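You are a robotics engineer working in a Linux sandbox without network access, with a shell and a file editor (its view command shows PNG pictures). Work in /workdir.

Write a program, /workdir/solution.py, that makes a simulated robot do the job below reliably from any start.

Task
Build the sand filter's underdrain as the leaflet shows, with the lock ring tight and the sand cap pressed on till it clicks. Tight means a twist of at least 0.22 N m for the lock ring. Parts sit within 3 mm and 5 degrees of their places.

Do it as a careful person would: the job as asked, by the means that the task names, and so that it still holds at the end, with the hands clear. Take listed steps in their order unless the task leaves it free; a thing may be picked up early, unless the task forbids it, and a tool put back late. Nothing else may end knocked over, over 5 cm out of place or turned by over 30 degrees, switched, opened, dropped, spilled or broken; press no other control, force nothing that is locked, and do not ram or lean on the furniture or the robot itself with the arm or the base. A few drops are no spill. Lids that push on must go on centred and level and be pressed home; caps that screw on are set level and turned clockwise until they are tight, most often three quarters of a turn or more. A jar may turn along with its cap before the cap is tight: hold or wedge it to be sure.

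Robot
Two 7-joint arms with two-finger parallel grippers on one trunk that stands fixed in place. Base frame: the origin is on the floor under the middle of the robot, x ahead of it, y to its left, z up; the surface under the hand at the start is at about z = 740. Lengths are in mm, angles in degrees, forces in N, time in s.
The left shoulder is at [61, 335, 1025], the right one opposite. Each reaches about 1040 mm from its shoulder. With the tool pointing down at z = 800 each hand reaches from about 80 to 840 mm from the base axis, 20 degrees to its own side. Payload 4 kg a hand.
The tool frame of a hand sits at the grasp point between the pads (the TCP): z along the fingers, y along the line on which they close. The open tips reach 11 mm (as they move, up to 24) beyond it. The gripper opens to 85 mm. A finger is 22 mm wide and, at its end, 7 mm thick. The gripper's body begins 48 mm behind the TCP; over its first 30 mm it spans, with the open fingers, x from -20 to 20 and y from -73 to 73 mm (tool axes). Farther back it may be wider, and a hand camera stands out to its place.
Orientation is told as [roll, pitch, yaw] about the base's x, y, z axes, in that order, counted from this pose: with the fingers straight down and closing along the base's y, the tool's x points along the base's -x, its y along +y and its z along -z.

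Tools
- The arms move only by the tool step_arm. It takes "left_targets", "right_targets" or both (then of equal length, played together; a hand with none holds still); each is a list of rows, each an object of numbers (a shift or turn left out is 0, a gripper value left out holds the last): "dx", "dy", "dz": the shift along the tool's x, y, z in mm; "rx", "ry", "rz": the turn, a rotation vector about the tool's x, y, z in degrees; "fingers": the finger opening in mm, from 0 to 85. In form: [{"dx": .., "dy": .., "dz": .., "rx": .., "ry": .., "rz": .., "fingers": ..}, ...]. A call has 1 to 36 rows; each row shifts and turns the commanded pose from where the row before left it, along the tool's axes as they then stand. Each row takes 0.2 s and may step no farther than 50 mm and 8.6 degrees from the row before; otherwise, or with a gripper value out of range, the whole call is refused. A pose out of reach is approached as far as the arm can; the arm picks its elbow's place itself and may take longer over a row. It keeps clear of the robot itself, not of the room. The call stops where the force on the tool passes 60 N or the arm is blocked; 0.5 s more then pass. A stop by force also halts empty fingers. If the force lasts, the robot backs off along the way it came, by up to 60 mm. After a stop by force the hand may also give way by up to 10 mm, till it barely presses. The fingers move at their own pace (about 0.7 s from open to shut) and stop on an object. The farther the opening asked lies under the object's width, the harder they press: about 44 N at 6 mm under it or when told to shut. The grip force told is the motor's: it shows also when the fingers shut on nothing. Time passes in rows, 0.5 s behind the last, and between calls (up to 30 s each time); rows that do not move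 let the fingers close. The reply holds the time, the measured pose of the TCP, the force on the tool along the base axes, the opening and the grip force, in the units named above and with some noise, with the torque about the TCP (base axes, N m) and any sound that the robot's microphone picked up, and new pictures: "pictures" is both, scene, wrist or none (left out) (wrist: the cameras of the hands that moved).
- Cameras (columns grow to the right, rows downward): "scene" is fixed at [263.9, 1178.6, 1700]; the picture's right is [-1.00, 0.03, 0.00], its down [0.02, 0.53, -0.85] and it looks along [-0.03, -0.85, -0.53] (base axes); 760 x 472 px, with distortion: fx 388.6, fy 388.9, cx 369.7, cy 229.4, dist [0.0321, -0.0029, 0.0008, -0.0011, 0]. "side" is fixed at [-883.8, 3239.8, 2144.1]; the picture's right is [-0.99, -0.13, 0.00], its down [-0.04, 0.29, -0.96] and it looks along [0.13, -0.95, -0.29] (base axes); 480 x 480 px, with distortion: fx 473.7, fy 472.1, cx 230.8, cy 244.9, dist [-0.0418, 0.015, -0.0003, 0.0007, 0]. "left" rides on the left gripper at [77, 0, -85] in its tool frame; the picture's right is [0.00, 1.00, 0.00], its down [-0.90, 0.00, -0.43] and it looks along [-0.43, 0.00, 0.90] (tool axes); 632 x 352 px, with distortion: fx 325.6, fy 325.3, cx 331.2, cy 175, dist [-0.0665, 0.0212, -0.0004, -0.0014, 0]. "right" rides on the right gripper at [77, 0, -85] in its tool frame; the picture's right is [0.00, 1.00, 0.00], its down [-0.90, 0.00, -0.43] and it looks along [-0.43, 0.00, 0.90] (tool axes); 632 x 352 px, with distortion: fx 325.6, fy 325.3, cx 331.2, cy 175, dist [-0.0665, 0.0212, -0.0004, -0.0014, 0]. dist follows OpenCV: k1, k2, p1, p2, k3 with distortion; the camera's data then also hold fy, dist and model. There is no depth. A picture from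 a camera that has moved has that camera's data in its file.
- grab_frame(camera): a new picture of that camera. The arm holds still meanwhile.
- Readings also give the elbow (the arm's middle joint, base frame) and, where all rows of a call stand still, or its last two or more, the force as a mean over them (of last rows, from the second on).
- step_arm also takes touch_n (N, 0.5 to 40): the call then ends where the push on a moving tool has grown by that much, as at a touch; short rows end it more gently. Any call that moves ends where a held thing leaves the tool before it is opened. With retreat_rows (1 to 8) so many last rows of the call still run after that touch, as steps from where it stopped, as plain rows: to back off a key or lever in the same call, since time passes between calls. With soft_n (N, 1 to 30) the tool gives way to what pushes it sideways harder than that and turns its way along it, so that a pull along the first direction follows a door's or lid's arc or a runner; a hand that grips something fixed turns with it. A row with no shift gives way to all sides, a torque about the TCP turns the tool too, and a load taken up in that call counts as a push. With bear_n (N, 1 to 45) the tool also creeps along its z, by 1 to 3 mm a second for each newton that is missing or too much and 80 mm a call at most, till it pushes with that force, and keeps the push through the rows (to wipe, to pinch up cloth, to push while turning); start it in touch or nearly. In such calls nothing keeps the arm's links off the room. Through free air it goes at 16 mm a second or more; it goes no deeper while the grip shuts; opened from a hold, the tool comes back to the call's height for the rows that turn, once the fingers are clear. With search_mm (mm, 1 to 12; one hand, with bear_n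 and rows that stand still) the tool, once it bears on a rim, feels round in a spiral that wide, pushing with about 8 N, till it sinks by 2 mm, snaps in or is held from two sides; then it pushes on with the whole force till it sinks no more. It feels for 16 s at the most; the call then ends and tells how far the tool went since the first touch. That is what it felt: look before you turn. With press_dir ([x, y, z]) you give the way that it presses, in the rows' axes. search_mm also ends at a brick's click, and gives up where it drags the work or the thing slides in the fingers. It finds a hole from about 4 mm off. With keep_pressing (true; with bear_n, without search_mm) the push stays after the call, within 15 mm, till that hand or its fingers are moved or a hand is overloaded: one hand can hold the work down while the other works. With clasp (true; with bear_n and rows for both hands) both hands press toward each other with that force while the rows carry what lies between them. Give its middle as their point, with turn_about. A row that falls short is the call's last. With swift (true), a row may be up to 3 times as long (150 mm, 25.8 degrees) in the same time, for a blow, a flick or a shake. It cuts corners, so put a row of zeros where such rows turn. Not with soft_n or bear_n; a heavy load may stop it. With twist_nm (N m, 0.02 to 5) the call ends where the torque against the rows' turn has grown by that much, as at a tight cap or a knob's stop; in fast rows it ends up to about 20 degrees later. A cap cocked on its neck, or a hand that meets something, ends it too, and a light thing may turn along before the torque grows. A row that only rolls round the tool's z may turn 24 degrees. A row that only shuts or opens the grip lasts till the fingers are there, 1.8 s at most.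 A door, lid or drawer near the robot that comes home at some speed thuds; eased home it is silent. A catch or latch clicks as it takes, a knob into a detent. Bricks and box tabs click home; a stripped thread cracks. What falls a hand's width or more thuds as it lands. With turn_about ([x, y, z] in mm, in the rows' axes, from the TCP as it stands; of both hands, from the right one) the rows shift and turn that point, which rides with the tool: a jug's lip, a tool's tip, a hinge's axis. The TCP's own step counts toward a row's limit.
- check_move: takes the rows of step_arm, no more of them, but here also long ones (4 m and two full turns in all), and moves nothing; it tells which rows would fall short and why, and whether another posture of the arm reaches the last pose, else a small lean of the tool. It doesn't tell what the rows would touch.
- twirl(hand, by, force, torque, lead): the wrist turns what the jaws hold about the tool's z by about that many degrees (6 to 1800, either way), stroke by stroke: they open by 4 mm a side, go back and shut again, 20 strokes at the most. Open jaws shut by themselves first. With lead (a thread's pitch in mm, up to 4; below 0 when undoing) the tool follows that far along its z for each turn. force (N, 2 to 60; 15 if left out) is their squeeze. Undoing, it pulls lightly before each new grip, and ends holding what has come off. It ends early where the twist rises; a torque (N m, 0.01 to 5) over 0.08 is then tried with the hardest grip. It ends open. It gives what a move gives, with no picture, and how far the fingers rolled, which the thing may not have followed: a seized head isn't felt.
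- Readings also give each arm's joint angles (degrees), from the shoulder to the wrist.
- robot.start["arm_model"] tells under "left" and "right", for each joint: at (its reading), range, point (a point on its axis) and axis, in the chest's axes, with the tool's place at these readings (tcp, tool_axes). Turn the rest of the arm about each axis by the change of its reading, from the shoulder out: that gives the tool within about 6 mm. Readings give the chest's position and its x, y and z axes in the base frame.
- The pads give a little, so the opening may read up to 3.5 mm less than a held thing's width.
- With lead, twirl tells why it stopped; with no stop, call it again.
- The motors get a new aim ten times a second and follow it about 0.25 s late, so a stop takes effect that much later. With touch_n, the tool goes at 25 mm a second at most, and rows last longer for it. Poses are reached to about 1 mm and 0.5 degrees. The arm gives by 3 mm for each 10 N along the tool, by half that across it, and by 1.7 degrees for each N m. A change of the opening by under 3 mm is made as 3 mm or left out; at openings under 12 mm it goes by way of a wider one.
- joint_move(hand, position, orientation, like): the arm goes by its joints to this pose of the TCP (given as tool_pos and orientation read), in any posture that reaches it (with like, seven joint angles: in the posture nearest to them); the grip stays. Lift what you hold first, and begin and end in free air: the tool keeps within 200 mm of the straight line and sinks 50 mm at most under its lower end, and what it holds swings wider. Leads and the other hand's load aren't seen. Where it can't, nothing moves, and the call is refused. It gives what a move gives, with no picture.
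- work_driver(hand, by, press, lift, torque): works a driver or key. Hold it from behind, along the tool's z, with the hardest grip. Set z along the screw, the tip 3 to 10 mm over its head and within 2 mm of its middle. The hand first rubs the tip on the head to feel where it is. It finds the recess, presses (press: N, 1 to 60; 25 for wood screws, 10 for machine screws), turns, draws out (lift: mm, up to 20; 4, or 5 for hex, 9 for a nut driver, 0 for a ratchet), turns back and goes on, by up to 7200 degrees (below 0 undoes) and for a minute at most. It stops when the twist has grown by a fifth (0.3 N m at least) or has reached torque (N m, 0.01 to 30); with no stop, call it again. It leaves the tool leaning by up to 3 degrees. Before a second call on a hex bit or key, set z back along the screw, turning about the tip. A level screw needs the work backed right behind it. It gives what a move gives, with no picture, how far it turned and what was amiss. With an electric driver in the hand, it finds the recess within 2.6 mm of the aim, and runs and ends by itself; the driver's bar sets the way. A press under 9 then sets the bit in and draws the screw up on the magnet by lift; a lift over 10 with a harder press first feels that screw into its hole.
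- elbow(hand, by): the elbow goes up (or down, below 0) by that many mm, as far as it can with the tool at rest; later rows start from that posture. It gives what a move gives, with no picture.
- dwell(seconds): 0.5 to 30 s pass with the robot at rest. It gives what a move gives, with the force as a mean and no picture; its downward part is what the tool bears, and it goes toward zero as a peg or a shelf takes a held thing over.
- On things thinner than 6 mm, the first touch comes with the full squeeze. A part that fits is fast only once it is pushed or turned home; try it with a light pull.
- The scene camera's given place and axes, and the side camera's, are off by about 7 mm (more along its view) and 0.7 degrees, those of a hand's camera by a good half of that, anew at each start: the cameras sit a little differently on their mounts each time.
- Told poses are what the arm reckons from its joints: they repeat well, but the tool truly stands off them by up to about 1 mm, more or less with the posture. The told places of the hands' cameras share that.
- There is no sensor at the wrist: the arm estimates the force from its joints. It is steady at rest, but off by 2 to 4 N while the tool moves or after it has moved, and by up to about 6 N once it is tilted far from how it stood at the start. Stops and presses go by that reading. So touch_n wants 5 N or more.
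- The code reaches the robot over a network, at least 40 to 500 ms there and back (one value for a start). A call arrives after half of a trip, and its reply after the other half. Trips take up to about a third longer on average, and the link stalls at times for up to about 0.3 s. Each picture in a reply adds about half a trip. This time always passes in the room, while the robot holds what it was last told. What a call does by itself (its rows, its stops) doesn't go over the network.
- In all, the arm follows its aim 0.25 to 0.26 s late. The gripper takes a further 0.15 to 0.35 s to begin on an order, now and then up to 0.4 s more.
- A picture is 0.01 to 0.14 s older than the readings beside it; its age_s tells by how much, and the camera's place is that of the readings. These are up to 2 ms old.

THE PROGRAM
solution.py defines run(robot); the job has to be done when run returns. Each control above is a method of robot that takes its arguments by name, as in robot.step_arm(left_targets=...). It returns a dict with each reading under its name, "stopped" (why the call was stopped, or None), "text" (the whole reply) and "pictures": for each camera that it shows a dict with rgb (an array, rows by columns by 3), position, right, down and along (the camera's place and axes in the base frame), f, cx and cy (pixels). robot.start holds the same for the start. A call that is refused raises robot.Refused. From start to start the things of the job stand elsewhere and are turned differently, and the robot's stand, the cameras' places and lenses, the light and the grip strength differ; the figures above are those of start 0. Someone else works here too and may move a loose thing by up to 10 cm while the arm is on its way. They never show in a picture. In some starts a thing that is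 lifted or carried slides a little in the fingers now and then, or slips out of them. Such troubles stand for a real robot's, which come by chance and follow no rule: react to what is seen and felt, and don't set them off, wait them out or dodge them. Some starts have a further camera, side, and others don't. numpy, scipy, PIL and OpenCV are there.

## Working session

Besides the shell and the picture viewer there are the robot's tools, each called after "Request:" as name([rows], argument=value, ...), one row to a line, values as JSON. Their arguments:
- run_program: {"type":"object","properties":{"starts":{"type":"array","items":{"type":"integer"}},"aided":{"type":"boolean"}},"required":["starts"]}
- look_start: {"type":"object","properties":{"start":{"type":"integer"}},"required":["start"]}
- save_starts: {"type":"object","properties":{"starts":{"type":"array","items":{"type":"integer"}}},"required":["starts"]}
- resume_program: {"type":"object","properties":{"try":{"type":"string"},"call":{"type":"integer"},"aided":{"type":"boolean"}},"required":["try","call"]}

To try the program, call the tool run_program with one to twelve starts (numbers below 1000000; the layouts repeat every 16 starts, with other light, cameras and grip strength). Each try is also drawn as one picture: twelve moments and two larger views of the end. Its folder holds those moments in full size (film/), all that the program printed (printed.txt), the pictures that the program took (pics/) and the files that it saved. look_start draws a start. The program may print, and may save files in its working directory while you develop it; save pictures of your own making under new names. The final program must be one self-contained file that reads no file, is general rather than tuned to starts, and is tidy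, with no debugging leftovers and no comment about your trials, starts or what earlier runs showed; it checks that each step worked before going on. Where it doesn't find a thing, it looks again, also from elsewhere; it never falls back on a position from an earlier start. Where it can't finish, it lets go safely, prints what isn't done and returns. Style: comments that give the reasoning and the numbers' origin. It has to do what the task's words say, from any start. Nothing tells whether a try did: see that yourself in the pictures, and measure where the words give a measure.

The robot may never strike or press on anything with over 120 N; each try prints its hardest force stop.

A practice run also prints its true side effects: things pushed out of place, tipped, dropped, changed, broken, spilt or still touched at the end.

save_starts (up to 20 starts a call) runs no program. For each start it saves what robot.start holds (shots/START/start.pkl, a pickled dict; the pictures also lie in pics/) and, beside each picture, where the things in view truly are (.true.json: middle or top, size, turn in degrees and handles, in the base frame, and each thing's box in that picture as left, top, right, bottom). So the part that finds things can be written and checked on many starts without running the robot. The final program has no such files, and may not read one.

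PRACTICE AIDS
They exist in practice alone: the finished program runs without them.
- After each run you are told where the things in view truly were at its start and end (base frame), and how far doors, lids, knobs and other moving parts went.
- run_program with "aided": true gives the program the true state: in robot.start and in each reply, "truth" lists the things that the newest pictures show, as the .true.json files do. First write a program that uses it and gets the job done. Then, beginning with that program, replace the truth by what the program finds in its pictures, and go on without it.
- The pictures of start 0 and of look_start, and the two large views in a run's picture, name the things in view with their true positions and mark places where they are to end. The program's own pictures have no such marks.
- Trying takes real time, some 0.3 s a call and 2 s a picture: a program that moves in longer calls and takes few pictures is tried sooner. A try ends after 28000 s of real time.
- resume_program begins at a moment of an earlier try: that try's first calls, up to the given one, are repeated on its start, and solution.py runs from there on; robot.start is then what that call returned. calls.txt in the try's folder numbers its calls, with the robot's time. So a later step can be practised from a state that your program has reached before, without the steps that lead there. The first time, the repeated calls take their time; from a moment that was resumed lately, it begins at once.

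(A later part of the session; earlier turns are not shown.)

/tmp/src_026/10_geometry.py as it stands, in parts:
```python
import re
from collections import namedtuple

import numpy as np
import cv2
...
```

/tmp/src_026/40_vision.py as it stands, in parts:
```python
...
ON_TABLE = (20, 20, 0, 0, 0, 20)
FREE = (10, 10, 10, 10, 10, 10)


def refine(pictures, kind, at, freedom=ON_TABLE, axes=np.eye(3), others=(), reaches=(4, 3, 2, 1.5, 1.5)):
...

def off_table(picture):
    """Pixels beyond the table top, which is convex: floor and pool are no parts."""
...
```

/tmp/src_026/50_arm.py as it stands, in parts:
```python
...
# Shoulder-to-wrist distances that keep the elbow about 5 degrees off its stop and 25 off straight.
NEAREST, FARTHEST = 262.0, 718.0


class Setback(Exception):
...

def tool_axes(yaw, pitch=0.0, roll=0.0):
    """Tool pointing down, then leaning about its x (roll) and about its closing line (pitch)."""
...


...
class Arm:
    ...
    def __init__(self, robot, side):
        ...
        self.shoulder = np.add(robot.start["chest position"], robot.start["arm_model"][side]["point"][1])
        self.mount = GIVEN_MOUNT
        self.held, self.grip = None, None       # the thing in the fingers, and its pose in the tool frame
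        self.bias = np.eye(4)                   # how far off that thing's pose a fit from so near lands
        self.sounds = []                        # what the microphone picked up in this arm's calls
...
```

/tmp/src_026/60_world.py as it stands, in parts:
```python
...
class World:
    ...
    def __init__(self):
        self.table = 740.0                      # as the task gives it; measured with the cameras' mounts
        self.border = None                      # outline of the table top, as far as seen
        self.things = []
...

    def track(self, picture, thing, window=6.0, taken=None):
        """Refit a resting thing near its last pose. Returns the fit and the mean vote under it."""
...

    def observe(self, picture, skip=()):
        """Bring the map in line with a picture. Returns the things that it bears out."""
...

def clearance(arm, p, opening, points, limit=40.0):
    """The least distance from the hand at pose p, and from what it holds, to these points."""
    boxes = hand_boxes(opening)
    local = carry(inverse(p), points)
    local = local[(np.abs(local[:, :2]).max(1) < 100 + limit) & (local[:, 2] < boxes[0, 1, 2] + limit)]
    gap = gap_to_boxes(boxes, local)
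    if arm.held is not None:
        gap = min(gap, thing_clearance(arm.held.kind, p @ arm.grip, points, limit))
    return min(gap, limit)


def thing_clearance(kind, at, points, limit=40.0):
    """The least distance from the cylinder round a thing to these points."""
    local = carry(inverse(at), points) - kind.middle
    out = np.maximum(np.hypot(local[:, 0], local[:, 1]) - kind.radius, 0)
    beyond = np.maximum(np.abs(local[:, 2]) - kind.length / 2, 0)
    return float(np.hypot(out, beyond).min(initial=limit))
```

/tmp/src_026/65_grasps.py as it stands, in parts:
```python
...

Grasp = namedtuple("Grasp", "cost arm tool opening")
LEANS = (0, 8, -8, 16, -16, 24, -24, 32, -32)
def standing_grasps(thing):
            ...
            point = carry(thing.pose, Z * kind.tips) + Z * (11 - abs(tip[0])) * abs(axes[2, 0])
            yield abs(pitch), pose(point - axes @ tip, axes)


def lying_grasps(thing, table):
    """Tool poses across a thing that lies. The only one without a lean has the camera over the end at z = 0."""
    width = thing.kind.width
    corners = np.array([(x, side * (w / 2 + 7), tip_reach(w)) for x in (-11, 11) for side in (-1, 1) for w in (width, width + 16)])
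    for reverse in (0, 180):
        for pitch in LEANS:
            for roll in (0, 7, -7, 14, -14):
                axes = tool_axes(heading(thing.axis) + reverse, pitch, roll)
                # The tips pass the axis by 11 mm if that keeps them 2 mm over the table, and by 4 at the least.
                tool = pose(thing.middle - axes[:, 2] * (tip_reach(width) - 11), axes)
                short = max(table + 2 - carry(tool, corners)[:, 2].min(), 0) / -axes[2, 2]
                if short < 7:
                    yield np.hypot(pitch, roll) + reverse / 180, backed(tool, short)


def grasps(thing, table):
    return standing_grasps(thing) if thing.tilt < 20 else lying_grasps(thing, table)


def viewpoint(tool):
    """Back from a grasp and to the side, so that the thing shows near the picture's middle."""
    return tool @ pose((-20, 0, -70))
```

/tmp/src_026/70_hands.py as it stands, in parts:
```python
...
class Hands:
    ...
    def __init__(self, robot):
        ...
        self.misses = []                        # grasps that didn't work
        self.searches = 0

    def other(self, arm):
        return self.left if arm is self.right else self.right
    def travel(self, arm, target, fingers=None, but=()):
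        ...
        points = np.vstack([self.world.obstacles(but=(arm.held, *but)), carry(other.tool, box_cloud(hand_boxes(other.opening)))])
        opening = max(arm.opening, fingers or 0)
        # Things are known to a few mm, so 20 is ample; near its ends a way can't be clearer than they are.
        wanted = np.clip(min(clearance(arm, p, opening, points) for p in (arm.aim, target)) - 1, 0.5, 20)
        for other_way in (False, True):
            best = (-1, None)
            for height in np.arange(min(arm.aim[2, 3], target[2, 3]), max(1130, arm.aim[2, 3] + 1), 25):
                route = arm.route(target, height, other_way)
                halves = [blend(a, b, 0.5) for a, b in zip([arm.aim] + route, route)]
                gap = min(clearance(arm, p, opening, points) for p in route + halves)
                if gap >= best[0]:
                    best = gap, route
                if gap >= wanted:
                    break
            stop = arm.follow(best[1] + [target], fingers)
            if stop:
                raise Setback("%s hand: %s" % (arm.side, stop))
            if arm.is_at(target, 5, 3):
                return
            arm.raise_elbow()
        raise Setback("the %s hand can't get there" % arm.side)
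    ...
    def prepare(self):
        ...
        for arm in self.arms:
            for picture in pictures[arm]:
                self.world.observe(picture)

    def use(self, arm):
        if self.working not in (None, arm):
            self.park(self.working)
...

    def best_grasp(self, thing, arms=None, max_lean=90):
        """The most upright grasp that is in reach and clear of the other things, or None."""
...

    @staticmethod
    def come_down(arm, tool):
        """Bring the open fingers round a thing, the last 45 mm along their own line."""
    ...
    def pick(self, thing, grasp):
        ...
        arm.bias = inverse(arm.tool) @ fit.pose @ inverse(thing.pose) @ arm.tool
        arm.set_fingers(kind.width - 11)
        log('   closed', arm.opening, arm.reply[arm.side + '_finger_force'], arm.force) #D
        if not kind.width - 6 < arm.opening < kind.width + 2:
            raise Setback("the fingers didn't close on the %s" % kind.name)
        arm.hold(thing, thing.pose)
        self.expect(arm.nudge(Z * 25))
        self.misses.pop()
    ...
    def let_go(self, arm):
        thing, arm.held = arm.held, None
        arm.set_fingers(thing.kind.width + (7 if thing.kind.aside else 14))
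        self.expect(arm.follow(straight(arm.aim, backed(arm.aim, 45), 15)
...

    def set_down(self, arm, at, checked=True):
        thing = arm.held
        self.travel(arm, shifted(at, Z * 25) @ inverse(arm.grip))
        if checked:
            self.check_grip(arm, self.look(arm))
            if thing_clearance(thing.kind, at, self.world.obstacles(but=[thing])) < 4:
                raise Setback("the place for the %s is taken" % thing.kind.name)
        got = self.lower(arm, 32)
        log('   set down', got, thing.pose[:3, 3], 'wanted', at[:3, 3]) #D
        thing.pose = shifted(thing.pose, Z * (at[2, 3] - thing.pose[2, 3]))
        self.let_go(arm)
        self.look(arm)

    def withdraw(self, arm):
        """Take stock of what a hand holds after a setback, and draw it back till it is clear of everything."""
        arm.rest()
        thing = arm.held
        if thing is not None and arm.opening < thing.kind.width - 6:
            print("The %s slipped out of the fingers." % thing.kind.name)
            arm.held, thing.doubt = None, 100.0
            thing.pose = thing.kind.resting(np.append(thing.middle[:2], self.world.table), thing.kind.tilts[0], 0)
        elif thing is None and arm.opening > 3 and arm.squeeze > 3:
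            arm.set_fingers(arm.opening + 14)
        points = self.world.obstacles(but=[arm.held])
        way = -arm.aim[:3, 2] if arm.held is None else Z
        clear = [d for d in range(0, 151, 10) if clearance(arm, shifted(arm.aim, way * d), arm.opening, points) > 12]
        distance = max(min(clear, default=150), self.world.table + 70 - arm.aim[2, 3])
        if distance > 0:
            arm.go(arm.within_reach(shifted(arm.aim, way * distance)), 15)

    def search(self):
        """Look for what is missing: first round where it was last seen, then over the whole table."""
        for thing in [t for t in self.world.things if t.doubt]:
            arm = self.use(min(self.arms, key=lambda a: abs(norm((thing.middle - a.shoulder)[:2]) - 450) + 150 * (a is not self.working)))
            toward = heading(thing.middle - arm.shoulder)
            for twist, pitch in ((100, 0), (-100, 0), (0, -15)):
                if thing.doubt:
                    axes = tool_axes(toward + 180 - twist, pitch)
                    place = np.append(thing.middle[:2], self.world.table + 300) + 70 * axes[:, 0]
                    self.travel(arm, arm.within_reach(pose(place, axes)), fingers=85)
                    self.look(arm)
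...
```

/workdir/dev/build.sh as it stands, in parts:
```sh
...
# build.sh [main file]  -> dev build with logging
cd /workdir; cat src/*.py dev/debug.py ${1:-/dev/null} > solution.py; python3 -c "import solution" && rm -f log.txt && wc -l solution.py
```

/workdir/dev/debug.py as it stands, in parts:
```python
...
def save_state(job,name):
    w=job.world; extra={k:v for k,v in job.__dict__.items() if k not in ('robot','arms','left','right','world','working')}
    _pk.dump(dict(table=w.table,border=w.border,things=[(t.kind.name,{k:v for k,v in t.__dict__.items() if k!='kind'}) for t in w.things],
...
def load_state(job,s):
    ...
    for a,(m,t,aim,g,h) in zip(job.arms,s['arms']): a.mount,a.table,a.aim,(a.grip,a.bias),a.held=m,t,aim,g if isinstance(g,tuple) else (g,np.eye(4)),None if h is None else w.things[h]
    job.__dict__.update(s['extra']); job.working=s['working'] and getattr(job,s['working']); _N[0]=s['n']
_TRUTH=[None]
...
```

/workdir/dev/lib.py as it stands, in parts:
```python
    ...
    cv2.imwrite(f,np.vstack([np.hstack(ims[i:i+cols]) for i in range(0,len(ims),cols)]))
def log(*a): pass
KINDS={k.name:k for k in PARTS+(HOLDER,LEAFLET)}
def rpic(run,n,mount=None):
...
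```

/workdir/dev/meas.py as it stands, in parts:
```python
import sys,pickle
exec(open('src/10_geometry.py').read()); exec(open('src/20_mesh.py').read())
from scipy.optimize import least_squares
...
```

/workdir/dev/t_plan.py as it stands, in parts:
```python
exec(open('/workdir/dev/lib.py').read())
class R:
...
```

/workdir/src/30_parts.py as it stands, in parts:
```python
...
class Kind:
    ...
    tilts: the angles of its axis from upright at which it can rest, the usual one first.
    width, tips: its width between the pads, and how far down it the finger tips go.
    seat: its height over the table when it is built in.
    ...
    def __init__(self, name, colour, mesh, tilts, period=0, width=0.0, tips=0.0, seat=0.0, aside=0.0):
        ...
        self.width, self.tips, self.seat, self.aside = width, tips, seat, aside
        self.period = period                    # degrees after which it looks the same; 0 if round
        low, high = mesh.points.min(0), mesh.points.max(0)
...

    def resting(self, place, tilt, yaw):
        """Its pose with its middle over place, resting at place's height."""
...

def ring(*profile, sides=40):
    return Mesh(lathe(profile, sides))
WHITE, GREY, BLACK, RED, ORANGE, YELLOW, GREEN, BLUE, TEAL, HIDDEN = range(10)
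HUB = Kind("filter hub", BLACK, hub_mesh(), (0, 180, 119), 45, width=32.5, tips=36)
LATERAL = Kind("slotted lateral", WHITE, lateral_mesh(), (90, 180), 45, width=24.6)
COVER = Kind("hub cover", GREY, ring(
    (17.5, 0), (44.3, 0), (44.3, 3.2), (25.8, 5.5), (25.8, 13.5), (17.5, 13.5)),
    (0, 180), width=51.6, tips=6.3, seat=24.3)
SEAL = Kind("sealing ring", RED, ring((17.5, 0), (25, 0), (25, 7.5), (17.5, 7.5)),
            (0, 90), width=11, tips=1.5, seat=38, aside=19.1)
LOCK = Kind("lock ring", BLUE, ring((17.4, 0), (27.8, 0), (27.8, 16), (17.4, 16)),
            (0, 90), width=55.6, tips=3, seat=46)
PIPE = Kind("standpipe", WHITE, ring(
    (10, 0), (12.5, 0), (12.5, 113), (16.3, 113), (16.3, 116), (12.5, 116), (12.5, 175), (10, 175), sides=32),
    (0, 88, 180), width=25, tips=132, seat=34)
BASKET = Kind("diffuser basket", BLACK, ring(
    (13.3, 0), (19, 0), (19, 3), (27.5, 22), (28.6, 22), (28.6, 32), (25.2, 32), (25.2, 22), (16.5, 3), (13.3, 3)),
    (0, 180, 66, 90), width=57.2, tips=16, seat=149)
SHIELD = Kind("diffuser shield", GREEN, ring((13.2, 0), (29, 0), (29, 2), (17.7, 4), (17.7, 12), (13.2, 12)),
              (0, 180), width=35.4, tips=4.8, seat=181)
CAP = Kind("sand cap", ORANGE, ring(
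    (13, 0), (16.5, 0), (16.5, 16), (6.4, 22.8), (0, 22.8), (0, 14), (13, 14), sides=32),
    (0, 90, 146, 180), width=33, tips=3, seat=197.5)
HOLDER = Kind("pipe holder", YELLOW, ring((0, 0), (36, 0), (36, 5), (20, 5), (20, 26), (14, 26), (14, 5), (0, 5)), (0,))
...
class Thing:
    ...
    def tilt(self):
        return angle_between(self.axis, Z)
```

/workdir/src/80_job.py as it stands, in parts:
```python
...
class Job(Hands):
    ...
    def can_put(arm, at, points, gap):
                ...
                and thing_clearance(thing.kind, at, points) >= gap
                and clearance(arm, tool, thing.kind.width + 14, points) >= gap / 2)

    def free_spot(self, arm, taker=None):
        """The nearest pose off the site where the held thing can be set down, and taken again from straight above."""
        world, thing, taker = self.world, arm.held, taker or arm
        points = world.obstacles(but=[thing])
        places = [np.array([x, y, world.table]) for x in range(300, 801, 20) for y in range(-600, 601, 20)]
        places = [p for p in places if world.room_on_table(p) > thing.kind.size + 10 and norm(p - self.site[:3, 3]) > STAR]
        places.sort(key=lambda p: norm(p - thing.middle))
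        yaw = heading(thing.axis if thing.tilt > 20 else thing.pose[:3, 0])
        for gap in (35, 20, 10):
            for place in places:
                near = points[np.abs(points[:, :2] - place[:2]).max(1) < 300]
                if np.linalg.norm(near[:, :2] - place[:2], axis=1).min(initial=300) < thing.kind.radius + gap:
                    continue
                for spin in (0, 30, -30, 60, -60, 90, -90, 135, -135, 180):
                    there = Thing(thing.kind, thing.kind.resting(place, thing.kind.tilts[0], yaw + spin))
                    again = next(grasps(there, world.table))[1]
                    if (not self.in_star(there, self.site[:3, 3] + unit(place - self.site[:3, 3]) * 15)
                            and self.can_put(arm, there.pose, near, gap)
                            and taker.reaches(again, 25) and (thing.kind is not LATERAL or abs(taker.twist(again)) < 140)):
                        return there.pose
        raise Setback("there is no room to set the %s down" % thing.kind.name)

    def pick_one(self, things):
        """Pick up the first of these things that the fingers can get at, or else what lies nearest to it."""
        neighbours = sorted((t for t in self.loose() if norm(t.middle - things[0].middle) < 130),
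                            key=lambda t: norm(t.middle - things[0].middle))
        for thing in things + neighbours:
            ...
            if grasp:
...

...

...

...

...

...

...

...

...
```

```bash
cd /workdir && export OMP_NUM_THREADS=1 OPENBLAS_NUM_THREADS=1 && cat > /tmp/e1.py <<'E'
import sys; sys.path.insert(0,'/workdir/dev')
from ed import *
# ---- parts
f='src/30_parts.py'
between(f,'    width, tips: its width','        self.period = period','''    pinches: widths at which the pads can take it, each with the z at which they do; the usual one first.
    tips: how far down it the finger tips go when it stands upright.
    seat: its height over the table when it is built in.
    aside: how far its axis lies off the fingers' middle, if it is taken by its wall."""

    def __init__(self, name, colour, mesh, tilts, period=0, pinches=((0, 0),), tips=0.0, seat=0.0, aside=0.0):
        self.name, self.colour, self.mesh, self.tilts = name, colour, mesh, tilts
        self.pinches, self.width, self.tips, self.seat, self.aside = pinches, pinches[0][0], tips, seat, aside
''')
between(f,'    def resting(self','def ring(','''    def laid(self, place, rotation):
        """Its pose with its middle over place, and its lowest point at place's height."""
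        position = place - rotation @ self.middle
        position[2] = place[2] - (self.mesh.points @ rotation[2]).min()
        return pose(position, rotation)

    def resting(self, place, tilt, yaw):
        return self.laid(place, turn(Z * yaw) @ turn(Y * tilt))


''')
sub(f,'(0, 180, 119), 45, width=32.5, tips=36)','(0, 180, 119), 45, [(32.5, 48)], tips=36)')
sub(f,'(90, 180), 45, width=24.6)','(90, 180), 45, [(24.6, z) for z in (0, -18, 15, 29)])')
sub(f,'(0, 180), width=51.6, tips=6.3','(0, 180), pinches=[(51.6, 11)], tips=6.3')
sub(f,'(0, 90), width=11, tips=1.5','(0, 90), pinches=[(11, 6.5)], tips=1.5')
sub(f,'(0, 90), width=55.6, tips=3','(0, 90), pinches=[(55.6, 8)], tips=3')
sub(f,'(0, 88, 180), width=25, tips=132','(0, 88, 180), pinches=[(25, z) for z in (90, 60, 140)], tips=132')
sub(f,'(0, 180, 66, 90), width=57.2, tips=16','(0, 180, 66, 90), pinches=[(57.2, 27)], tips=16')
sub(f,'(0, 180), width=35.4, tips=4.8','(0, 180), pinches=[(35.4, 9), (58, 1)], tips=4.8')
sub(f,'(0, 90, 146, 180), width=33, tips=3','(0, 90, 146, 180), pinches=[(33, 8)], tips=3')
sub(f,'''        return angle_between(self.axis, Z)
''','''        return angle_between(self.axis, Z)

    @property
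    def yaw(self):
        return heading(self.axis if self.tilt > 20 else self.pose[:3, 0])

    def ready(self, table, angle=1.0, height=0.5):
        """Whether it rests on the table in its usual way."""
        return (abs(self.tilt - self.kind.tilts[0]) < angle
                and abs(carry(self.pose, self.kind.mesh.points)[:, 2].min() - table) < height)

    def settle(self, table):
        self.pose = self.kind.resting(np.append(self.middle[:2], table), self.kind.tilts[0], self.yaw)
''')
# ---- vision
f='src/40_vision.py'
sub(f,'''FREE = (10, 10, 10, 10, 10, 10)
''','''FREE = (10, 10, 10, 10, 10, 10)
PROPPED = (6, 6, 1.5, 5, 5, 5)                  # one picture tells little of the height
''')
sub(f,'''def off_table(picture):''','''def hues(kind):
    return (WHITE, GREY) if kind.colour in (WHITE, GREY) else (kind.colour,)


def sightings(pictures, kind, takens, table):
    """Points where patches of the kind's colour in these pictures lie on one another's rays, likeliest first."""
    masks = [cv2.GaussianBlur((np.isin(p.classes, hues(kind)) & ~taken).astype(np.float32), (0, 0), 9)
             for p, taken in zip(pictures, takens)]
    found = []
    for picture, taken in zip(pictures, takens):
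        for blob in islice(blobs(picture, hues(kind), taken, table), 3):
            pixel = np.mean(np.nonzero(blob), 1)[::-1]
            ray = np.vstack([picture.on_plane(pixel, Z * (table + height)) for height in range(5, 230, 5)])
            votes = sum(cv2.remap(mask, p.project(ray)[None].astype(np.float32), None, cv2.INTER_LINEAR)[0]
                        for p, mask in zip(pictures, masks))
            found.append((votes.max(), ray[votes.argmax()]))
    return [point for _, point in sorted(found, key=lambda f: -f[0])]


def fit_anyhow(pictures, kind, point, takens, others):
    """Fits of a thing near a point, with its axis any way, in pictures from different sides."""
    votes = [evidence(picture, kind, taken) for picture, taken in zip(pictures, takens)]
    step, trials = 12 if kind.size > 45 else 20, []
    for tilt in np.linspace(0, max(kind.tilts), max(kind.tilts) // step + 1):
        for yaw in np.linspace(0, 360, int(360 / step * np.sin(np.radians(tilt))) + 1, endpoint=False):
            axes = turn(Z * yaw) @ turn(Y * tilt)
            at = pose(point - axes @ kind.middle, axes)
            totals, slid = zip(*(slide(p, kind, at, v, kind.size) for p, v in zip(pictures, votes)))
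            # Each picture puts the middle on a ray; it is taken to lie where the rays come nearest.
            middles = [carry(s, kind.middle) for s in slid]
            across = [np.eye(3) - np.outer(r, r) for r in (unit(m - p.eye) for m, p in zip(middles, pictures))]
            shift = np.linalg.solve(sum(across) + 0.01 * np.eye(3), sum(a @ (m - point) for a, m in zip(across, middles)))
            trials.append((sum(totals), shifted(at, shift)))
    poses = [at for _, at in sorted(trials, key=lambda t: -t[0])[:40]]
    poses.sort(key=lambda at: -sum(coverage(p, kind, at, v)[0] for p, v in zip(pictures, votes)))
    fits = [refine(pictures, kind, at, FREE, others=others, reaches=(5, 4, 3, 2, 1.5, 1.5)) for at in poses[:8]]
    if max(kind.tilts) > 90:                    # end over end it has much the same silhouette
        best = max(fits, key=lambda f: f.support).pose
        over = best @ pose(2 * kind.middle, turn(X * 180))
        fits.append(refine(pictures, kind, over, FREE, others=others, reaches=(5, 4, 3, 2, 1.5, 1.5)))
    return [f for f in fits if f.share > 0.35 and np.mean([coverage(p, kind, f.pose, v)[1] for p, v in zip(pictures, votes)]) > 0.1]


def off_table(picture):''')
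sub('src/10_geometry.py','from collections import namedtuple\n','from collections import namedtuple\nfrom itertools import islice\n')
# ---- arm
f='src/50_arm.py'
sub(f,'''def tool_axes(yaw''','''def lowest(boxes, p):
    """The height of the lowest corner of boxes that are given in the frame p."""
    return p[2, 3] + (boxes * p[2, :3]).min(1).sum(1).min()


def tool_axes(yaw''')
sub(f,'''        self.mount = GIVEN_MOUNT
        self.held, self.grip = None, None       # the thing in the fingers, and its pose in the tool frame
''','''        self.mount, self.table = GIVEN_MOUNT, TABLE      # both are measured with this arm's camera
        self.held, self.grip = None, None       # the thing in the fingers, and its pose in the tool frame
        self.pinched = 0.0                      # the opening at which they stopped on it
''')
sub(f,'''NEAREST, FARTHEST = 262.0, 718.0
''','''NEAREST, FARTHEST = 262.0, 718.0
TABLE = 740.0                                   # as the task gives it
''')
# ---- world
f='src/60_world.py'
sub(f,"        self.table = 740.0                      # as the task gives it; measured with the cameras' mounts\n","        self.table = TABLE\n")
between(f,'    def track(self','    def observe(','''    def track(self, picture, thing, window=6.0):
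        """Refit a thing near its last pose. Returns the fit and the mean vote under it."""
        votes, others = evidence(picture, thing.kind), self.others(thing)
        freedom = ON_TABLE if thing.ready(self.table) else PROPPED
        fit = refine([picture], thing.kind, thing.pose, freedom, others=others, reaches=(3, 2, 1.5, 1.5))
        if fit.support < 0.85:
            start = slide(picture, thing.kind, thing.pose, votes, window)[1]
            fit = max(fit, refine([picture], thing.kind, start, freedom, others=others), key=lambda f: f.support)
        return fit, coverage(picture, thing.kind, fit.pose, votes)[1]

    def locate(self, thing, pictures):
        """Find a thing that may have fallen over, or onto others, in pictures from different sides."""
        kind, others = thing.kind, self.others(thing)
        fits = [refine(pictures, kind, thing.pose, FREE, others=others)]
        takens = [off_table(picture) for picture in pictures]
        for picture, taken in zip(pictures, takens):
            for other in others:
                if other.kind.colour in hues(kind) and picture.may_show(other):
                    taken |= grow(picture.silhouette(other.kind, other.pose), 8 if other.kind is LEAFLET else 2)
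        tried = []
        for point in sightings(pictures, kind, takens, self.table):
            if max(f.support for f in fits) > 0.85 or len(tried) == 3:
                break
            views = [n for n, p in enumerate(pictures) if p.class_at(p.project(point[None]))[0] != HIDDEN][:3]
            if len(views) > 1 and all(norm(point - other) > 25 for other in tried):
                tried.append(point)
                fits += fit_anyhow([pictures[n] for n in views], kind, point, [takens[n] for n in views], others)
        fits = [f for f in fits if f.support > 0.6 and f.share > 0.35 and carry(f.pose, kind.mesh.points)[:, 2].min() > self.table - 5]
        log('   locate', kind.name, tried, [round(f.support, 2) for f in fits]) #D
        if fits:
            thing.pose, thing.doubt = max(fits, key=lambda f: f.support).pose, 0.0
            if thing.ready(self.table, 6, 4):
                thing.settle(self.table)
                thing.pose = refine(pictures, kind, thing.pose, others=others).pose
            log('   located', thing.middle, 'tilt', thing.tilt, 'yaw', thing.yaw, 'low', thing.cloud[:, 2].min() - self.table) #D
        truth(kind.name) #D

''')
between(f,'def clearance(','def thing_clearance','''def clearance(arm, p, opening, points, limit=40.0):
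    """The least distance from the hand at pose p, its forearm and what it holds, to these points.

    The table counts too, but not for the pads and the held thing, which are meant to come down on it."""
    boxes = hand_boxes(opening)
    local = carry(inverse(p), points)
    local = local[(np.abs(local[:, :2]).max(1) < 100 + limit) & (local[:, 2] < boxes[0, 1, 2] + limit)]
    wrist, back = backed(p, HAND)[:3, 3], -arm.forearm(p)
    tall = points[points[:, 2] > wrist[2] - 50 - limit] - wrist
    forearm = np.linalg.norm(tall - np.clip(tall @ back, 0, FOREARM)[:, None] * back, axis=1) - 50       # it is 100 thick
    gap = min(gap_to_boxes(boxes, local), lowest(boxes[2:], p) - arm.table, forearm.min(initial=limit))
    if arm.held is not None:
        gap = min(gap, thing_clearance(arm.held.kind, p @ arm.grip, points, limit))
    return gap


''')
# ---- grasps
f='src/65_grasps.py'
sub(f,'Grasp = namedtuple("Grasp", "cost arm tool opening")','Grasp = namedtuple("Grasp", "cost arm tool width opening")')
sub(f,'yield abs(pitch), pose(point - axes @ tip, axes)','yield abs(pitch), pose(point - axes @ tip, axes), kind.width')
between(f,'def lying_grasps','def viewpoint','''def lying_grasps(thing, table):
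    """Tool poses across a lateral that lies. The only one without a lean has the camera over the knob."""
    width = thing.kind.width
    corners = np.array([(x, side * (w / 2 + 7), tip_reach(w)) for x in (-11, 11) for side in (-1, 1) for w in (width, width + 16)])
    for reverse in (0, 180):
        for pitch in LEANS:
            for roll in (0, 7, -7, 14, -14):
                axes = tool_axes(heading(thing.axis) + reverse, pitch, roll)
                # The tips pass the axis by 11 mm if that keeps them 2 mm over the table, and by 4 at the least.
                tool = pose(thing.middle - axes[:, 2] * (tip_reach(width) - 11), axes)
                short = max(table + 2 - carry(tool, corners)[:, 2].min(), 0) / -axes[2, 2]
                if short < 7:
                    yield np.hypot(pitch, roll) + reverse / 180, backed(tool, short), width


def usual_grasps(thing, table):
    return lying_grasps(thing, table) if thing.kind is LATERAL else standing_grasps(thing)


def righting_pitch(kind, axis):
    """The tool's pitch at which a thing rests in its usual way, if it is held with its axis so."""
    angle = heading((-axis[2], -axis[0]))
    return min((wrap(sign * kind.tilts[0] - angle) for sign in (1, -1)), key=abs)


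def odd_grasps(thing, table):
    """Tool poses across a thing that lies anyhow, each with a measure of how awkward it is to take and set right.

    Near the table the hand can lean by 45 degrees with the camera down and by 70 with it up."""
    kind, points = thing.kind, np.vstack([thing.cloud, carry(thing.pose, thing.kind.mesh.points)])
    across = np.cross(Z, thing.axis) if 1 < thing.tilt < 179 else thing.pose[:3, 1]
    for line in (turn(thing.axis * spin) @ unit(across) for spin in range(0, 360, 15)):
        for way in (turn(line * pitch) @ -thing.axis for pitch in range(0, 360, 15) if abs(line[2]) < 0.6):
            axes, lean = np.column_stack([np.cross(line, way), line, way]), angle_between(way, -Z)
            pitch = righting_pitch(kind, thing.axis @ axes)
            awkward = (lean + 0.7 * abs(pitch) + 3 * max(pitch - 70, -45 - pitch, 0) + 30 * abs(line[2])) / 2
            for n, (width, z) in enumerate(kind.pinches if lean < 71 else ()):
                for depth in (11, 7, 4):        # how far the tips pass the line along which they close
                    tool = pose(carry(thing.pose, Z * z) - axes @ (0, kind.aside, tip_reach(width) - depth), axes)
                    boxes = hand_boxes(width + 6)
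                    if lowest(boxes[:2], tool) > table + 1.5 and gap_to_boxes(boxes, carry(inverse(tool), points)) > 0.7:
                        yield awkward + 2 * n + (11 - depth) / 2, tool, width
                        break


''')
# ---- hands
f='src/70_hands.py'
between(f,'        opening = max(arm.opening, fingers or 0)','            stop = arm.follow(best[1]','''        opening = max(arm.opening, fingers or 0)

        def gap_at(p):
            low = lowest(hand_boxes(opening), p) if arm.held is None else carry(p @ arm.grip, arm.held.kind.cloud)[:, 2].min()
            return min(clearance(arm, p, opening, points), low - self.world.table)

        # Things are known to a few mm, so 20 is ample; near its ends a way can't be clearer than they are.
        wanted = np.clip(min(gap_at(arm.aim), gap_at(target)) - 1, 0.5, 20)
        for other_way in (False, True):
            best = (-np.inf, None)
            for height in np.arange(min(arm.aim[2, 3], target[2, 3]), max(1130, arm.aim[2, 3] + 1), 25):
                route = arm.route(target, height, other_way)
                halves = [blend(a, b, 0.5) for a, b in zip([arm.aim] + route, route)]
                gap = min(map(gap_at, route + halves))
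                if gap >= best[0]:
                    best = gap, route
                if gap >= wanted:
                    break
''')
between(f,'    def best_grasp(','    @staticmethod\n    def come_down','''    def best_grasp(self, thing, grasps, arms=None, max_lean=np.inf):
        """The least awkward of these grasps that is in reach and clear of the other things, or None."""
        points = self.world.obstacles(but=[thing])
        best = None
        for lean, tool, width in sorted(grasps(thing, self.world.table), key=lambda grasp: grasp[0]):
            for arm in (arms or self.arms) if lean <= max_lean and (best is None or 2 * lean < best.cost) else ():
                twist, way = abs(arm.twist(tool)), (tool, backed(tool, 35), viewpoint(tool))
                if twist > 160 or not all(map(arm.reaches, way)) or lowest(hand_boxes(width + 16)[2:], tool) < arm.table + 8:
                    continue
                cost = 2 * lean + 0.02 * twist + 0.2 * max(twist - 120, 0) + 6 * (arm is not self.working)
                cost += 15 * sum(miss.arm is arm and alike(miss.tool, tool, 20, 40) for miss in self.misses)
                for play in (16, 8):            # how much wider than the thing the fingers come down
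                    if best is None or cost < best.cost:
                        gap = min(clearance(arm, p, width + play, points) for p in way)
                        total = cost + (16 - play) + 3 * max(12 - gap, 0)
                        if gap > 2 and (best is None or total < best.cost):
                            best = Grasp(total, arm, tool, width, width + play)
        return best

    def any_grasp(self, thing):
        return thing.ready(self.world.table) and self.best_grasp(thing, usual_grasps) or self.best_grasp(thing, odd_grasps)

''')
sub(f,'arm.set_fingers(kind.width - 11)','arm.set_fingers(grasp.width - 11)')
sub(f,'''        if not kind.width - 6 < arm.opening < kind.width + 2:
            raise Setback("the fingers didn't close on the %s" % kind.name)
        arm.hold(thing, thing.pose)
''','''        if not grasp.width - 6 < arm.opening < grasp.width + 2:
            raise Setback("the fingers didn't close on the %s" % kind.name)
        arm.hold(thing, thing.pose)
        arm.pinched = arm.opening
''')
sub(f,'arm.set_fingers(thing.kind.width + (7 if thing.kind.aside else 14))','arm.set_fingers(arm.opening + (8 if thing.kind.aside else 14))')
between(f,'    def set_down(','        points = self.world.obstacles(but=[arm.held])','''    def set_down(self, arm, at, checked=True):
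        thing = arm.held
        self.travel(arm, shifted(at, Z * 25) @ inverse(arm.grip))
        if checked:
            self.check_grip(arm, self.look(arm))
            if thing_clearance(thing.kind, at, self.world.obstacles(but=[thing])) < 4:
                raise Setback("the place for the %s is taken" % thing.kind.name)
            if thing.kind is PIPE:              # it topples from 8 degrees on
                self.expect(arm.go(shifted(pose(thing.pose[:3, 3], swing(thing.axis, at[:3, 2]) @ thing.pose[:3, :3]), 0) @ inverse(arm.grip)))
        got = self.lower(arm, min(32, lowest(hand_boxes(arm.opening), arm.tool) - self.world.table + 1))
        log('   set down', got, thing.pose[:3, 3], 'wanted', at[:3, 3], 'tilt', thing.tilt) #D
        thing.settle(self.world.table)
        self.let_go(arm)
        self.look(arm)

    def drag(self, thing):
        """Where no grasp has room, the shut fingers stand in the thing's hole or on its top, and draw it clear."""
        world, points = self.world, self.world.obstacles(but=[thing])
        ways = [level(a) * 60 for a in range(0, 360, 15) if world.room_on_table(thing.middle + level(a) * 60) > thing.kind.size]
        way = max(ways, key=lambda w: sum(thing_clearance(thing.kind, shifted(thing.pose, w * s), points) for s in (0.2, 0.5, 1)),
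                  default=np.zeros(3))
        point = np.append(thing.middle[:2], thing.cloud[:, 2].max() + tip_reach(0))
        tools = [(arm, pose(point, tool_axes(yaw))) for arm in self.arms for yaw in range(0, 360, 30)]
        gap, arm, tool = max(((min(clearance(arm, shifted(tool, s), 0, points, 15) for s in (-Z * 8, way)) - abs(arm.twist(tool)) / 99, arm, tool)
                              for arm, tool in tools if arm.reaches(tool) and arm.reaches(shifted(tool, way))),
                             key=lambda option: option[0], default=(-1, None, None))
        log('DRAG', thing.kind.name, thing.middle, way, gap) #D
        if gap < 0:
            raise Setback("the fingers can't get at the %s" % thing.kind.name)
        self.travel(self.use(arm), backed(tool, 20), fingers=0)
        depth = lowest(hand_boxes(0), arm.tool) - world.table - 4
        if self.lower(arm, depth) < depth - 2:
            arm.nudge(-Z * 2.5)                 # about 6 N, for the tips to take it along
        arm.nudge(way, step=8)
        thing.pose, thing.doubt = shifted(thing.pose, way), 60.0
        self.expect(arm.nudge(Z * 60))

    def withdraw(self, arm):
        """Take stock of what a hand holds after a setback, and draw it back till it is clear of everything."""
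        arm.rest()
        thing = arm.held
        if thing is not None and arm.opening < arm.pinched - 5:
            print("The %s slipped out of the fingers." % thing.kind.name)
            arm.held, thing.doubt = None, 100.0
            thing.settle(self.world.table)
        elif thing is None and arm.opening > 3 and arm.squeeze > 3:
            arm.set_fingers(arm.opening + 14)
''')
sub(f,'self.expect(arm.go(shifted(pose(thing.pose[:3, 3], swing(thing.axis, at[:3, 2]) @ thing.pose[:3, :3]), 0) @ inverse(arm.grip)))','self.expect(arm.go(shifted(at, Z * 25) @ inverse(arm.grip)))')
between(f,'    def search(self)',None,'''    def look_round(self, thing):
        """Three pictures of the place where a thing was last seen."""
        arm = self.use(min(self.arms, key=lambda a: abs(norm((thing.middle - a.shoulder)[:2]) - 450) + 150 * (a is not self.working)))
        toward, middle, pictures = heading(thing.middle - arm.shoulder), thing.middle, []
        up = max(self.world.table + 290 - middle[2], 150)
        for twist in np.copysign(110, arm.twist(arm.tool)) * np.array([1, 0, -1]) + wrap(self.searches * 23, 60):
            axes = tool_axes(toward + 180 - twist)
            self.travel(arm, arm.within_reach(pose(middle + up * (Z + axes[:, 0] / 4), axes)), fingers=85)
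            pictures.append(self.look(arm))
        return pictures

    def search(self):
        """Look for what is missing: first round where it was last seen, then over the whole table."""
        for thing in self.world.things:
            if thing.doubt:
                self.world.locate(thing, self.look_round(thing))
        self.searches += 1                      # each search looks from other places
        for arm in self.arms:
            if self.world.missing():
                pictures = self.overview(self.use(arm), wrap(self.searches * 47, 120), self.searches * 17 % 40)
                for picture in pictures:
                    self.world.observe(picture)
                for thing in self.world.things:
                    if thing.doubt:
                        self.world.locate(thing, pictures)
        if self.world.missing():
            raise Setback("not found: " + ", ".join(kind.name for kind in self.world.missing()))


''')
# ---- job
f='src/80_job.py'
sub(f,'clearance(arm, tool, thing.kind.width + 14, points) >= gap / 2)','clearance(arm, tool, arm.opening + 14, points) >= gap / 2)')
between(f,'    def free_spot(','    def place_hub','''    def free_spot(self, arm, taker=None):
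        """The nearest pose off the site where the held thing can be set down, and taken again from straight above.

        If the hand can't lean far enough to set it right, it goes as far as it can."""
        world, thing, kind, taker = self.world, arm.held, arm.held.kind, taker or arm
        points, centre = world.obstacles(but=[thing]), self.site[:3, 3]
        places = [np.array([x, y, world.table]) for x in range(300, 801, 20) for y in range(-600, 601, 20)]
        places = [p for p in places if world.room_on_table(p) > kind.size + 10 and norm(p - centre) > STAR]
        rooms = [(p, np.linalg.norm(points[:, :2] - p[:2], axis=1).min()) for p in sorted(places, key=lambda p: norm(p - thing.middle))]
        right, yaw = righting_pitch(kind, arm.grip[:3, 2]), lean_and_yaw(arm.aim[:3, :3])[1]

        def put(place, pitch, spin=0):
            return kind.laid(place, tool_axes(yaw + spin, pitch) @ arm.grip[:3, :3])

        pitches = [p for p in np.linspace(right, 0, int(abs(right) / 5) + 1)
                   if lowest(hand_boxes(arm.opening + 14)[2:], put(centre, p) @ inverse(arm.grip)) > world.table + 14]
        for pitch, gap in product(pitches[::2], (35, 20, 10)):
            for place in (p for p, room in rooms if room > kind.radius + gap):
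                for spin in (0, 30, -30, 60, -60, 90, -90, 120, -120, 150, -150, 180):
                    at = put(place, pitch, spin)
                    if self.can_put(arm, at, points, gap):
                        there = Thing(kind, at)
                        there.settle(world.table)
                        again = next(usual_grasps(there, world.table))[1]
                        if (not self.in_star(there, centre + unit(place - centre) * 15)
                                and taker.reaches(again, 25) and (kind is not LATERAL or abs(taker.twist(again)) < 140)):
                            log('   spot', place, 'pitch', pitch, 'of', right, 'spin', spin, 'gap', gap) #D
                            return at
        raise Setback("there is no room to set the %s down" % kind.name)

    def relocate(self, things, taker=None):
        """Move the first of these things that the fingers can get at to a free spot, or else what lies next to it."""
        neighbours = sorted((t for t in self.loose() if norm(t.middle - things[0].middle) < t.kind.size + things[0].kind.size + 25),
                            key=lambda t: norm(t.middle - things[0].middle))
        for thing in things + neighbours:
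            grasp, ready = self.any_grasp(thing), thing.ready(self.world.table)
            if grasp:
                arm = self.pick(thing, grasp)
                log('RELOCATE') #D
                self.set_down(arm, self.free_spot(arm, taker))
                if not ready:                   # how it has settled is looked at afresh
                    thing.doubt = 30.0
                return None
        return self.drag(things[0])

''')
sub('src/10_geometry.py','import islice','import islice, product')
sub(f,'''        hub = self.world.one(HUB)
        if self.site is None:
            self.choose_site()
''','''        hub = self.world.one(HUB)
''')
sub(f,'grasp = self.best_grasp(hub)','grasp = self.best_grasp(hub, usual_grasps)')
sub(f,'self.best_grasp(lateral, [arm], max_lean=0)','self.best_grasp(lateral, usual_grasps, [arm], max_lean=0)')
between(f,"        fit = refine([arm.look()], LATERAL, slot","            lateral.built_in, lateral.doubt = False",'''        lateral.pose = slot
        fit = world.track(arm.look(), lateral)[0]
        log('   seated', fit.support, fit.share, (fit.pose[:3, 3] - slot[:3, 3]) @ slot[:3, :3], angle_between(fit.pose[:3, 2], slot[:3, 2])) #D
        if fit.support < 0.55 or not alike(fit.pose, slot, 6, 9):
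''')
sub(f,'''        if shift > 12:
''','''        if self.built(LATERAL):
            self.site = self.world.one(HUB).pose
        if shift > 12:
''')
sub(f,'''    def thread_on(self, arm):''','''    def press_seal(self, arm):
        """The seal may wedge aslant as it drops. The fingers straddle the spigot and push it home, crosswise if need be."""
        top = self.seat_of(SEAL, HUB.length + 12 + tip_reach(38))[:3, 3]
        yaw, depth = lean_and_yaw(arm.aim[:3, :3])[1], HUB.length + 12 - SEAL.seat - SEAL.length
        for spin in (0, np.copysign(90, arm.twist(arm.tool))):
            self.travel(arm, pose(top, tool_axes(yaw + spin)), fingers=38)
            arm.settle(pose(top, tool_axes(yaw + spin)), 0.8)
            got = self.lower(arm, depth, touch=9)
            log('   pressed seal', got, 'of', depth, arm.force) #D
            self.expect(arm.nudge(Z * got, step=15))
            if got > depth - 3:
                break
        self.expect(arm.go(viewpoint(backed(arm.aim, -12))))

    def thread_on(self, arm):''')
sub(f,"rest = self.world.table + (THREAD if kind is LOCK else kind.seat)","rest = self.seat_of(kind)[2, 3]")
between(f,'    def seat_of(','    def wedge(','''    def seat_of(self, kind, height=None):
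        """Where a part rests when it is put on: on the hub's axis, or on the pipe's if it rides on that."""
        post = self.built(PIPE) if kind in (BASKET, SHIELD, CAP) else self.built(HUB)
        height = height or (THREAD if kind is LOCK else kind.seat)
        return post.pose @ pose(Z * (self.world.table + height - post.pose[2, 3]))

    @staticmethod
    def on_seat(at, seat):
        """One picture gives the height to about 2 mm and the tilt to 3 degrees; the limits are twice that and more."""
        return norm(at[:3, 3] - seat[:3, 3]) < 5.5 and angle_between(at[:3, 2], seat[:3, 2]) < 8

    def confirm(self, arm, thing, seat):
        """See that a part which has been let go sits level and centred on its seat; in doubt, from three sides."""
        thing.pose, thing.built_in = seat, True
        step = np.copysign(70, arm.twist(arm.tool))
        for spin in (0, step, step):
            if spin:
                self.travel(arm, arm.within_reach(pose(seat[:3, 3], turn(Z * spin)) @ pose(-seat[:3, 3]) @ arm.aim))
            fit = refine([arm.look()], thing.kind, seat, FREE, others=self.world.others(thing))
            log('   seated', fit.support, fit.share, fit.pose[:3, 3] - seat[:3, 3], angle_between(fit.pose[:3, 2], seat[:3, 2])) #D
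            truth(thing.kind.name, 'filter hub') #D
            # Half of the pipe's outline lies against the white laterals.
            if fit.support > (0.5 if thing.kind is PIPE else 0.7) and self.on_seat(fit.pose, seat):
                return
        thing.built_in, thing.doubt = False, 30.0
        raise Setback("the %s isn't on its seat" % thing.kind.name)

    def add_part(self, thing):
        kind = thing.kind
        if self.on_seat(thing.pose, self.seat_of(kind)):
            thing.pose, thing.built_in = self.seat_of(kind), True
            return None
        grasp = thing.ready(self.world.table) and self.best_grasp(thing, usual_grasps, max_lean=90 if kind is PIPE else 0)
        if not grasp:                           # a leaning grasp only fetches it to where it can be taken upright
            return self.relocate([thing])
        arm = self.pick(thing, grasp)
        self.thread_on(arm)
        if kind is LOCK:                        # a third of a turn, so that it stays level when it is let go
            arm.nudge(-Z * 1.5)
            arm.roll(120, lead=LEAD, twist_nm=0.4)
        self.let_go(arm)
        if kind is SEAL:
            self.press_seal(arm)
        return self.confirm(arm, thing, self.seat_of(kind, THREAD - LEAD / 3 if kind is LOCK else None))

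''')
sub(f,"        body = box_cloud(hand_boxes(0)[2:], 200)\n","")
sub(f,'''gap = min(carry(tool, body)[:, 2].min() - world.table, clearance(helper, tool, 0, swept) - 10,
                                  *(clearance(helper, p, 0, things) for p in way))''','''gap = min(clearance(helper, tool, 0, swept) - 10, *(clearance(helper, p, 0, things) for p in way))''')
sub(f,'''        if to_go() > 50:
            screw(min(to_go() - 40, arm.room_to_roll(1)), twist_nm=0.6)
''','''        if to_go() > 35:
            screw(min(to_go() - 25, arm.room_to_roll(1)), twist_nm=0.6)
''')
sub(f,'''        while arm.room_to_roll(1) > 5 and feel() < TIGHT:
            self.expect(screw(1 if feel() > 0.08 else 2 if abs(to_go()) < 90 else 4))''','''        while to_go() < 35 and arm.room_to_roll(1) > 5 and feel() < TIGHT:
            self.expect(screw(1 if feel() > 0.08 else 2 if to_go() > -90 else 4))''')
sub(f,'for _ in range(6):                      # four strokes make the three turns','for _ in range(7):                      # four or five strokes make the three turns')
sub(f,'self.confirm(arm, cap, CAP.seat)','self.confirm(arm, cap, self.seat_of(CAP))')
between(f,'    def next_step(','    def recover(','''    def next_step(self):
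        if not self.prepared:
            return self.prepare()
        if self.world.missing():
            return self.search()
        if self.site is None:
            return self.choose_site()
        due = min(self.loose(), key=lambda t: PARTS.index(t.kind), default=None)
        fallen = [t for t in self.loose() if not t.ready(self.world.table) and (t is not due or t.kind in (HUB, LATERAL))]
        if fallen:
            return self.relocate(fallen)
        if self.loose(HUB):
            return self.place_hub()
        if self.loose(LATERAL):
            return self.add_lateral()
        if self.built(LOCK) and not self.tight:
            return self.tighten()
        if due:
            return self.add_part(due)
        if not self.clicked:
            return self.press_cap()
        return self.inspect()

''')
sub(f,"    job.prepare()\n","")
f='src/70_hands.py'
sub(f,"        self.searches = 0\n","        self.searches = 0\n        self.prepared = False\n")
sub(f,'''            for picture in pictures[arm]:
                self.world.observe(picture)

''','''            for picture in pictures[arm]:
                self.world.observe(picture)
        self.prepared = True

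''')
f='dev/debug.py'
sub(f,"if k not in ('robot','arms','left','right','world','working')}","if k not in ('robot','arms','left','right','world','working','misses')}")
sub(f,"    job.__dict__.update(s['extra']);","    job.prepared=True\n    for a in job.arms: a.pinched=a.opening\n    job.__dict__.update(s['extra']);")
sub('dev/lib.py',"def log(*a): pass","def log(*a): pass\ndef truth(*a): pass")
E
python3 /tmp/e1.py && dev/build.sh && grep -n "kind.width\|\.width" src/70_hands.py src/80_job.py | cut -c1-150
```

```text
2219 solution.py
src/70_hands.py:178:        arm.set_fingers(grasp.width - 11)
src/70_hands.py:180:        if not grasp.width - 6 < arm.opening < grasp.width + 2:
src/80_job.py:22:    return pose(slot[:3, 3] + Z * (tip_reach(LATERAL.width) - 11), tool_axes(heading(slot[:3, 2])))
src/80_job.py:225:                    or gap_to_boxes(hand_boxes(LATERAL.width + 14), carry(inverse(slot_tool(slot)), t.cloud)) < gap]
src/80_job.py:382:        hand = box_cloud(hand_boxes(LOCK.width + 10), 30)
src/80_job.py:416:        arm.set_fingers(LOCK.width - 11)
src/80_job.py:417:        if arm.opening < LOCK.width - 6:
src/80_job.py:436:            return pose(ring.pose[:3, 3] + Z * (LOCK.tips + tip_reach(LOCK.width)), tool_axes(yaw))
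src/80_job.py:439:        self.travel(arm, viewpoint(over_ring(yaw)), fingers=LOCK.width + 12)
src/80_job.py:455:            arm.set_fingers(LOCK.width + 11)
src/80_job.py:512:                tool = pose(tips - axes[:, 2] * tip_reach(LATERAL.width), axes)
src/80_job.py:517:                    arm.set_fingers(LATERAL.width + 1.5)
src/80_job.py:518:                    arm.set_fingers(LATERAL.width + 14)
```

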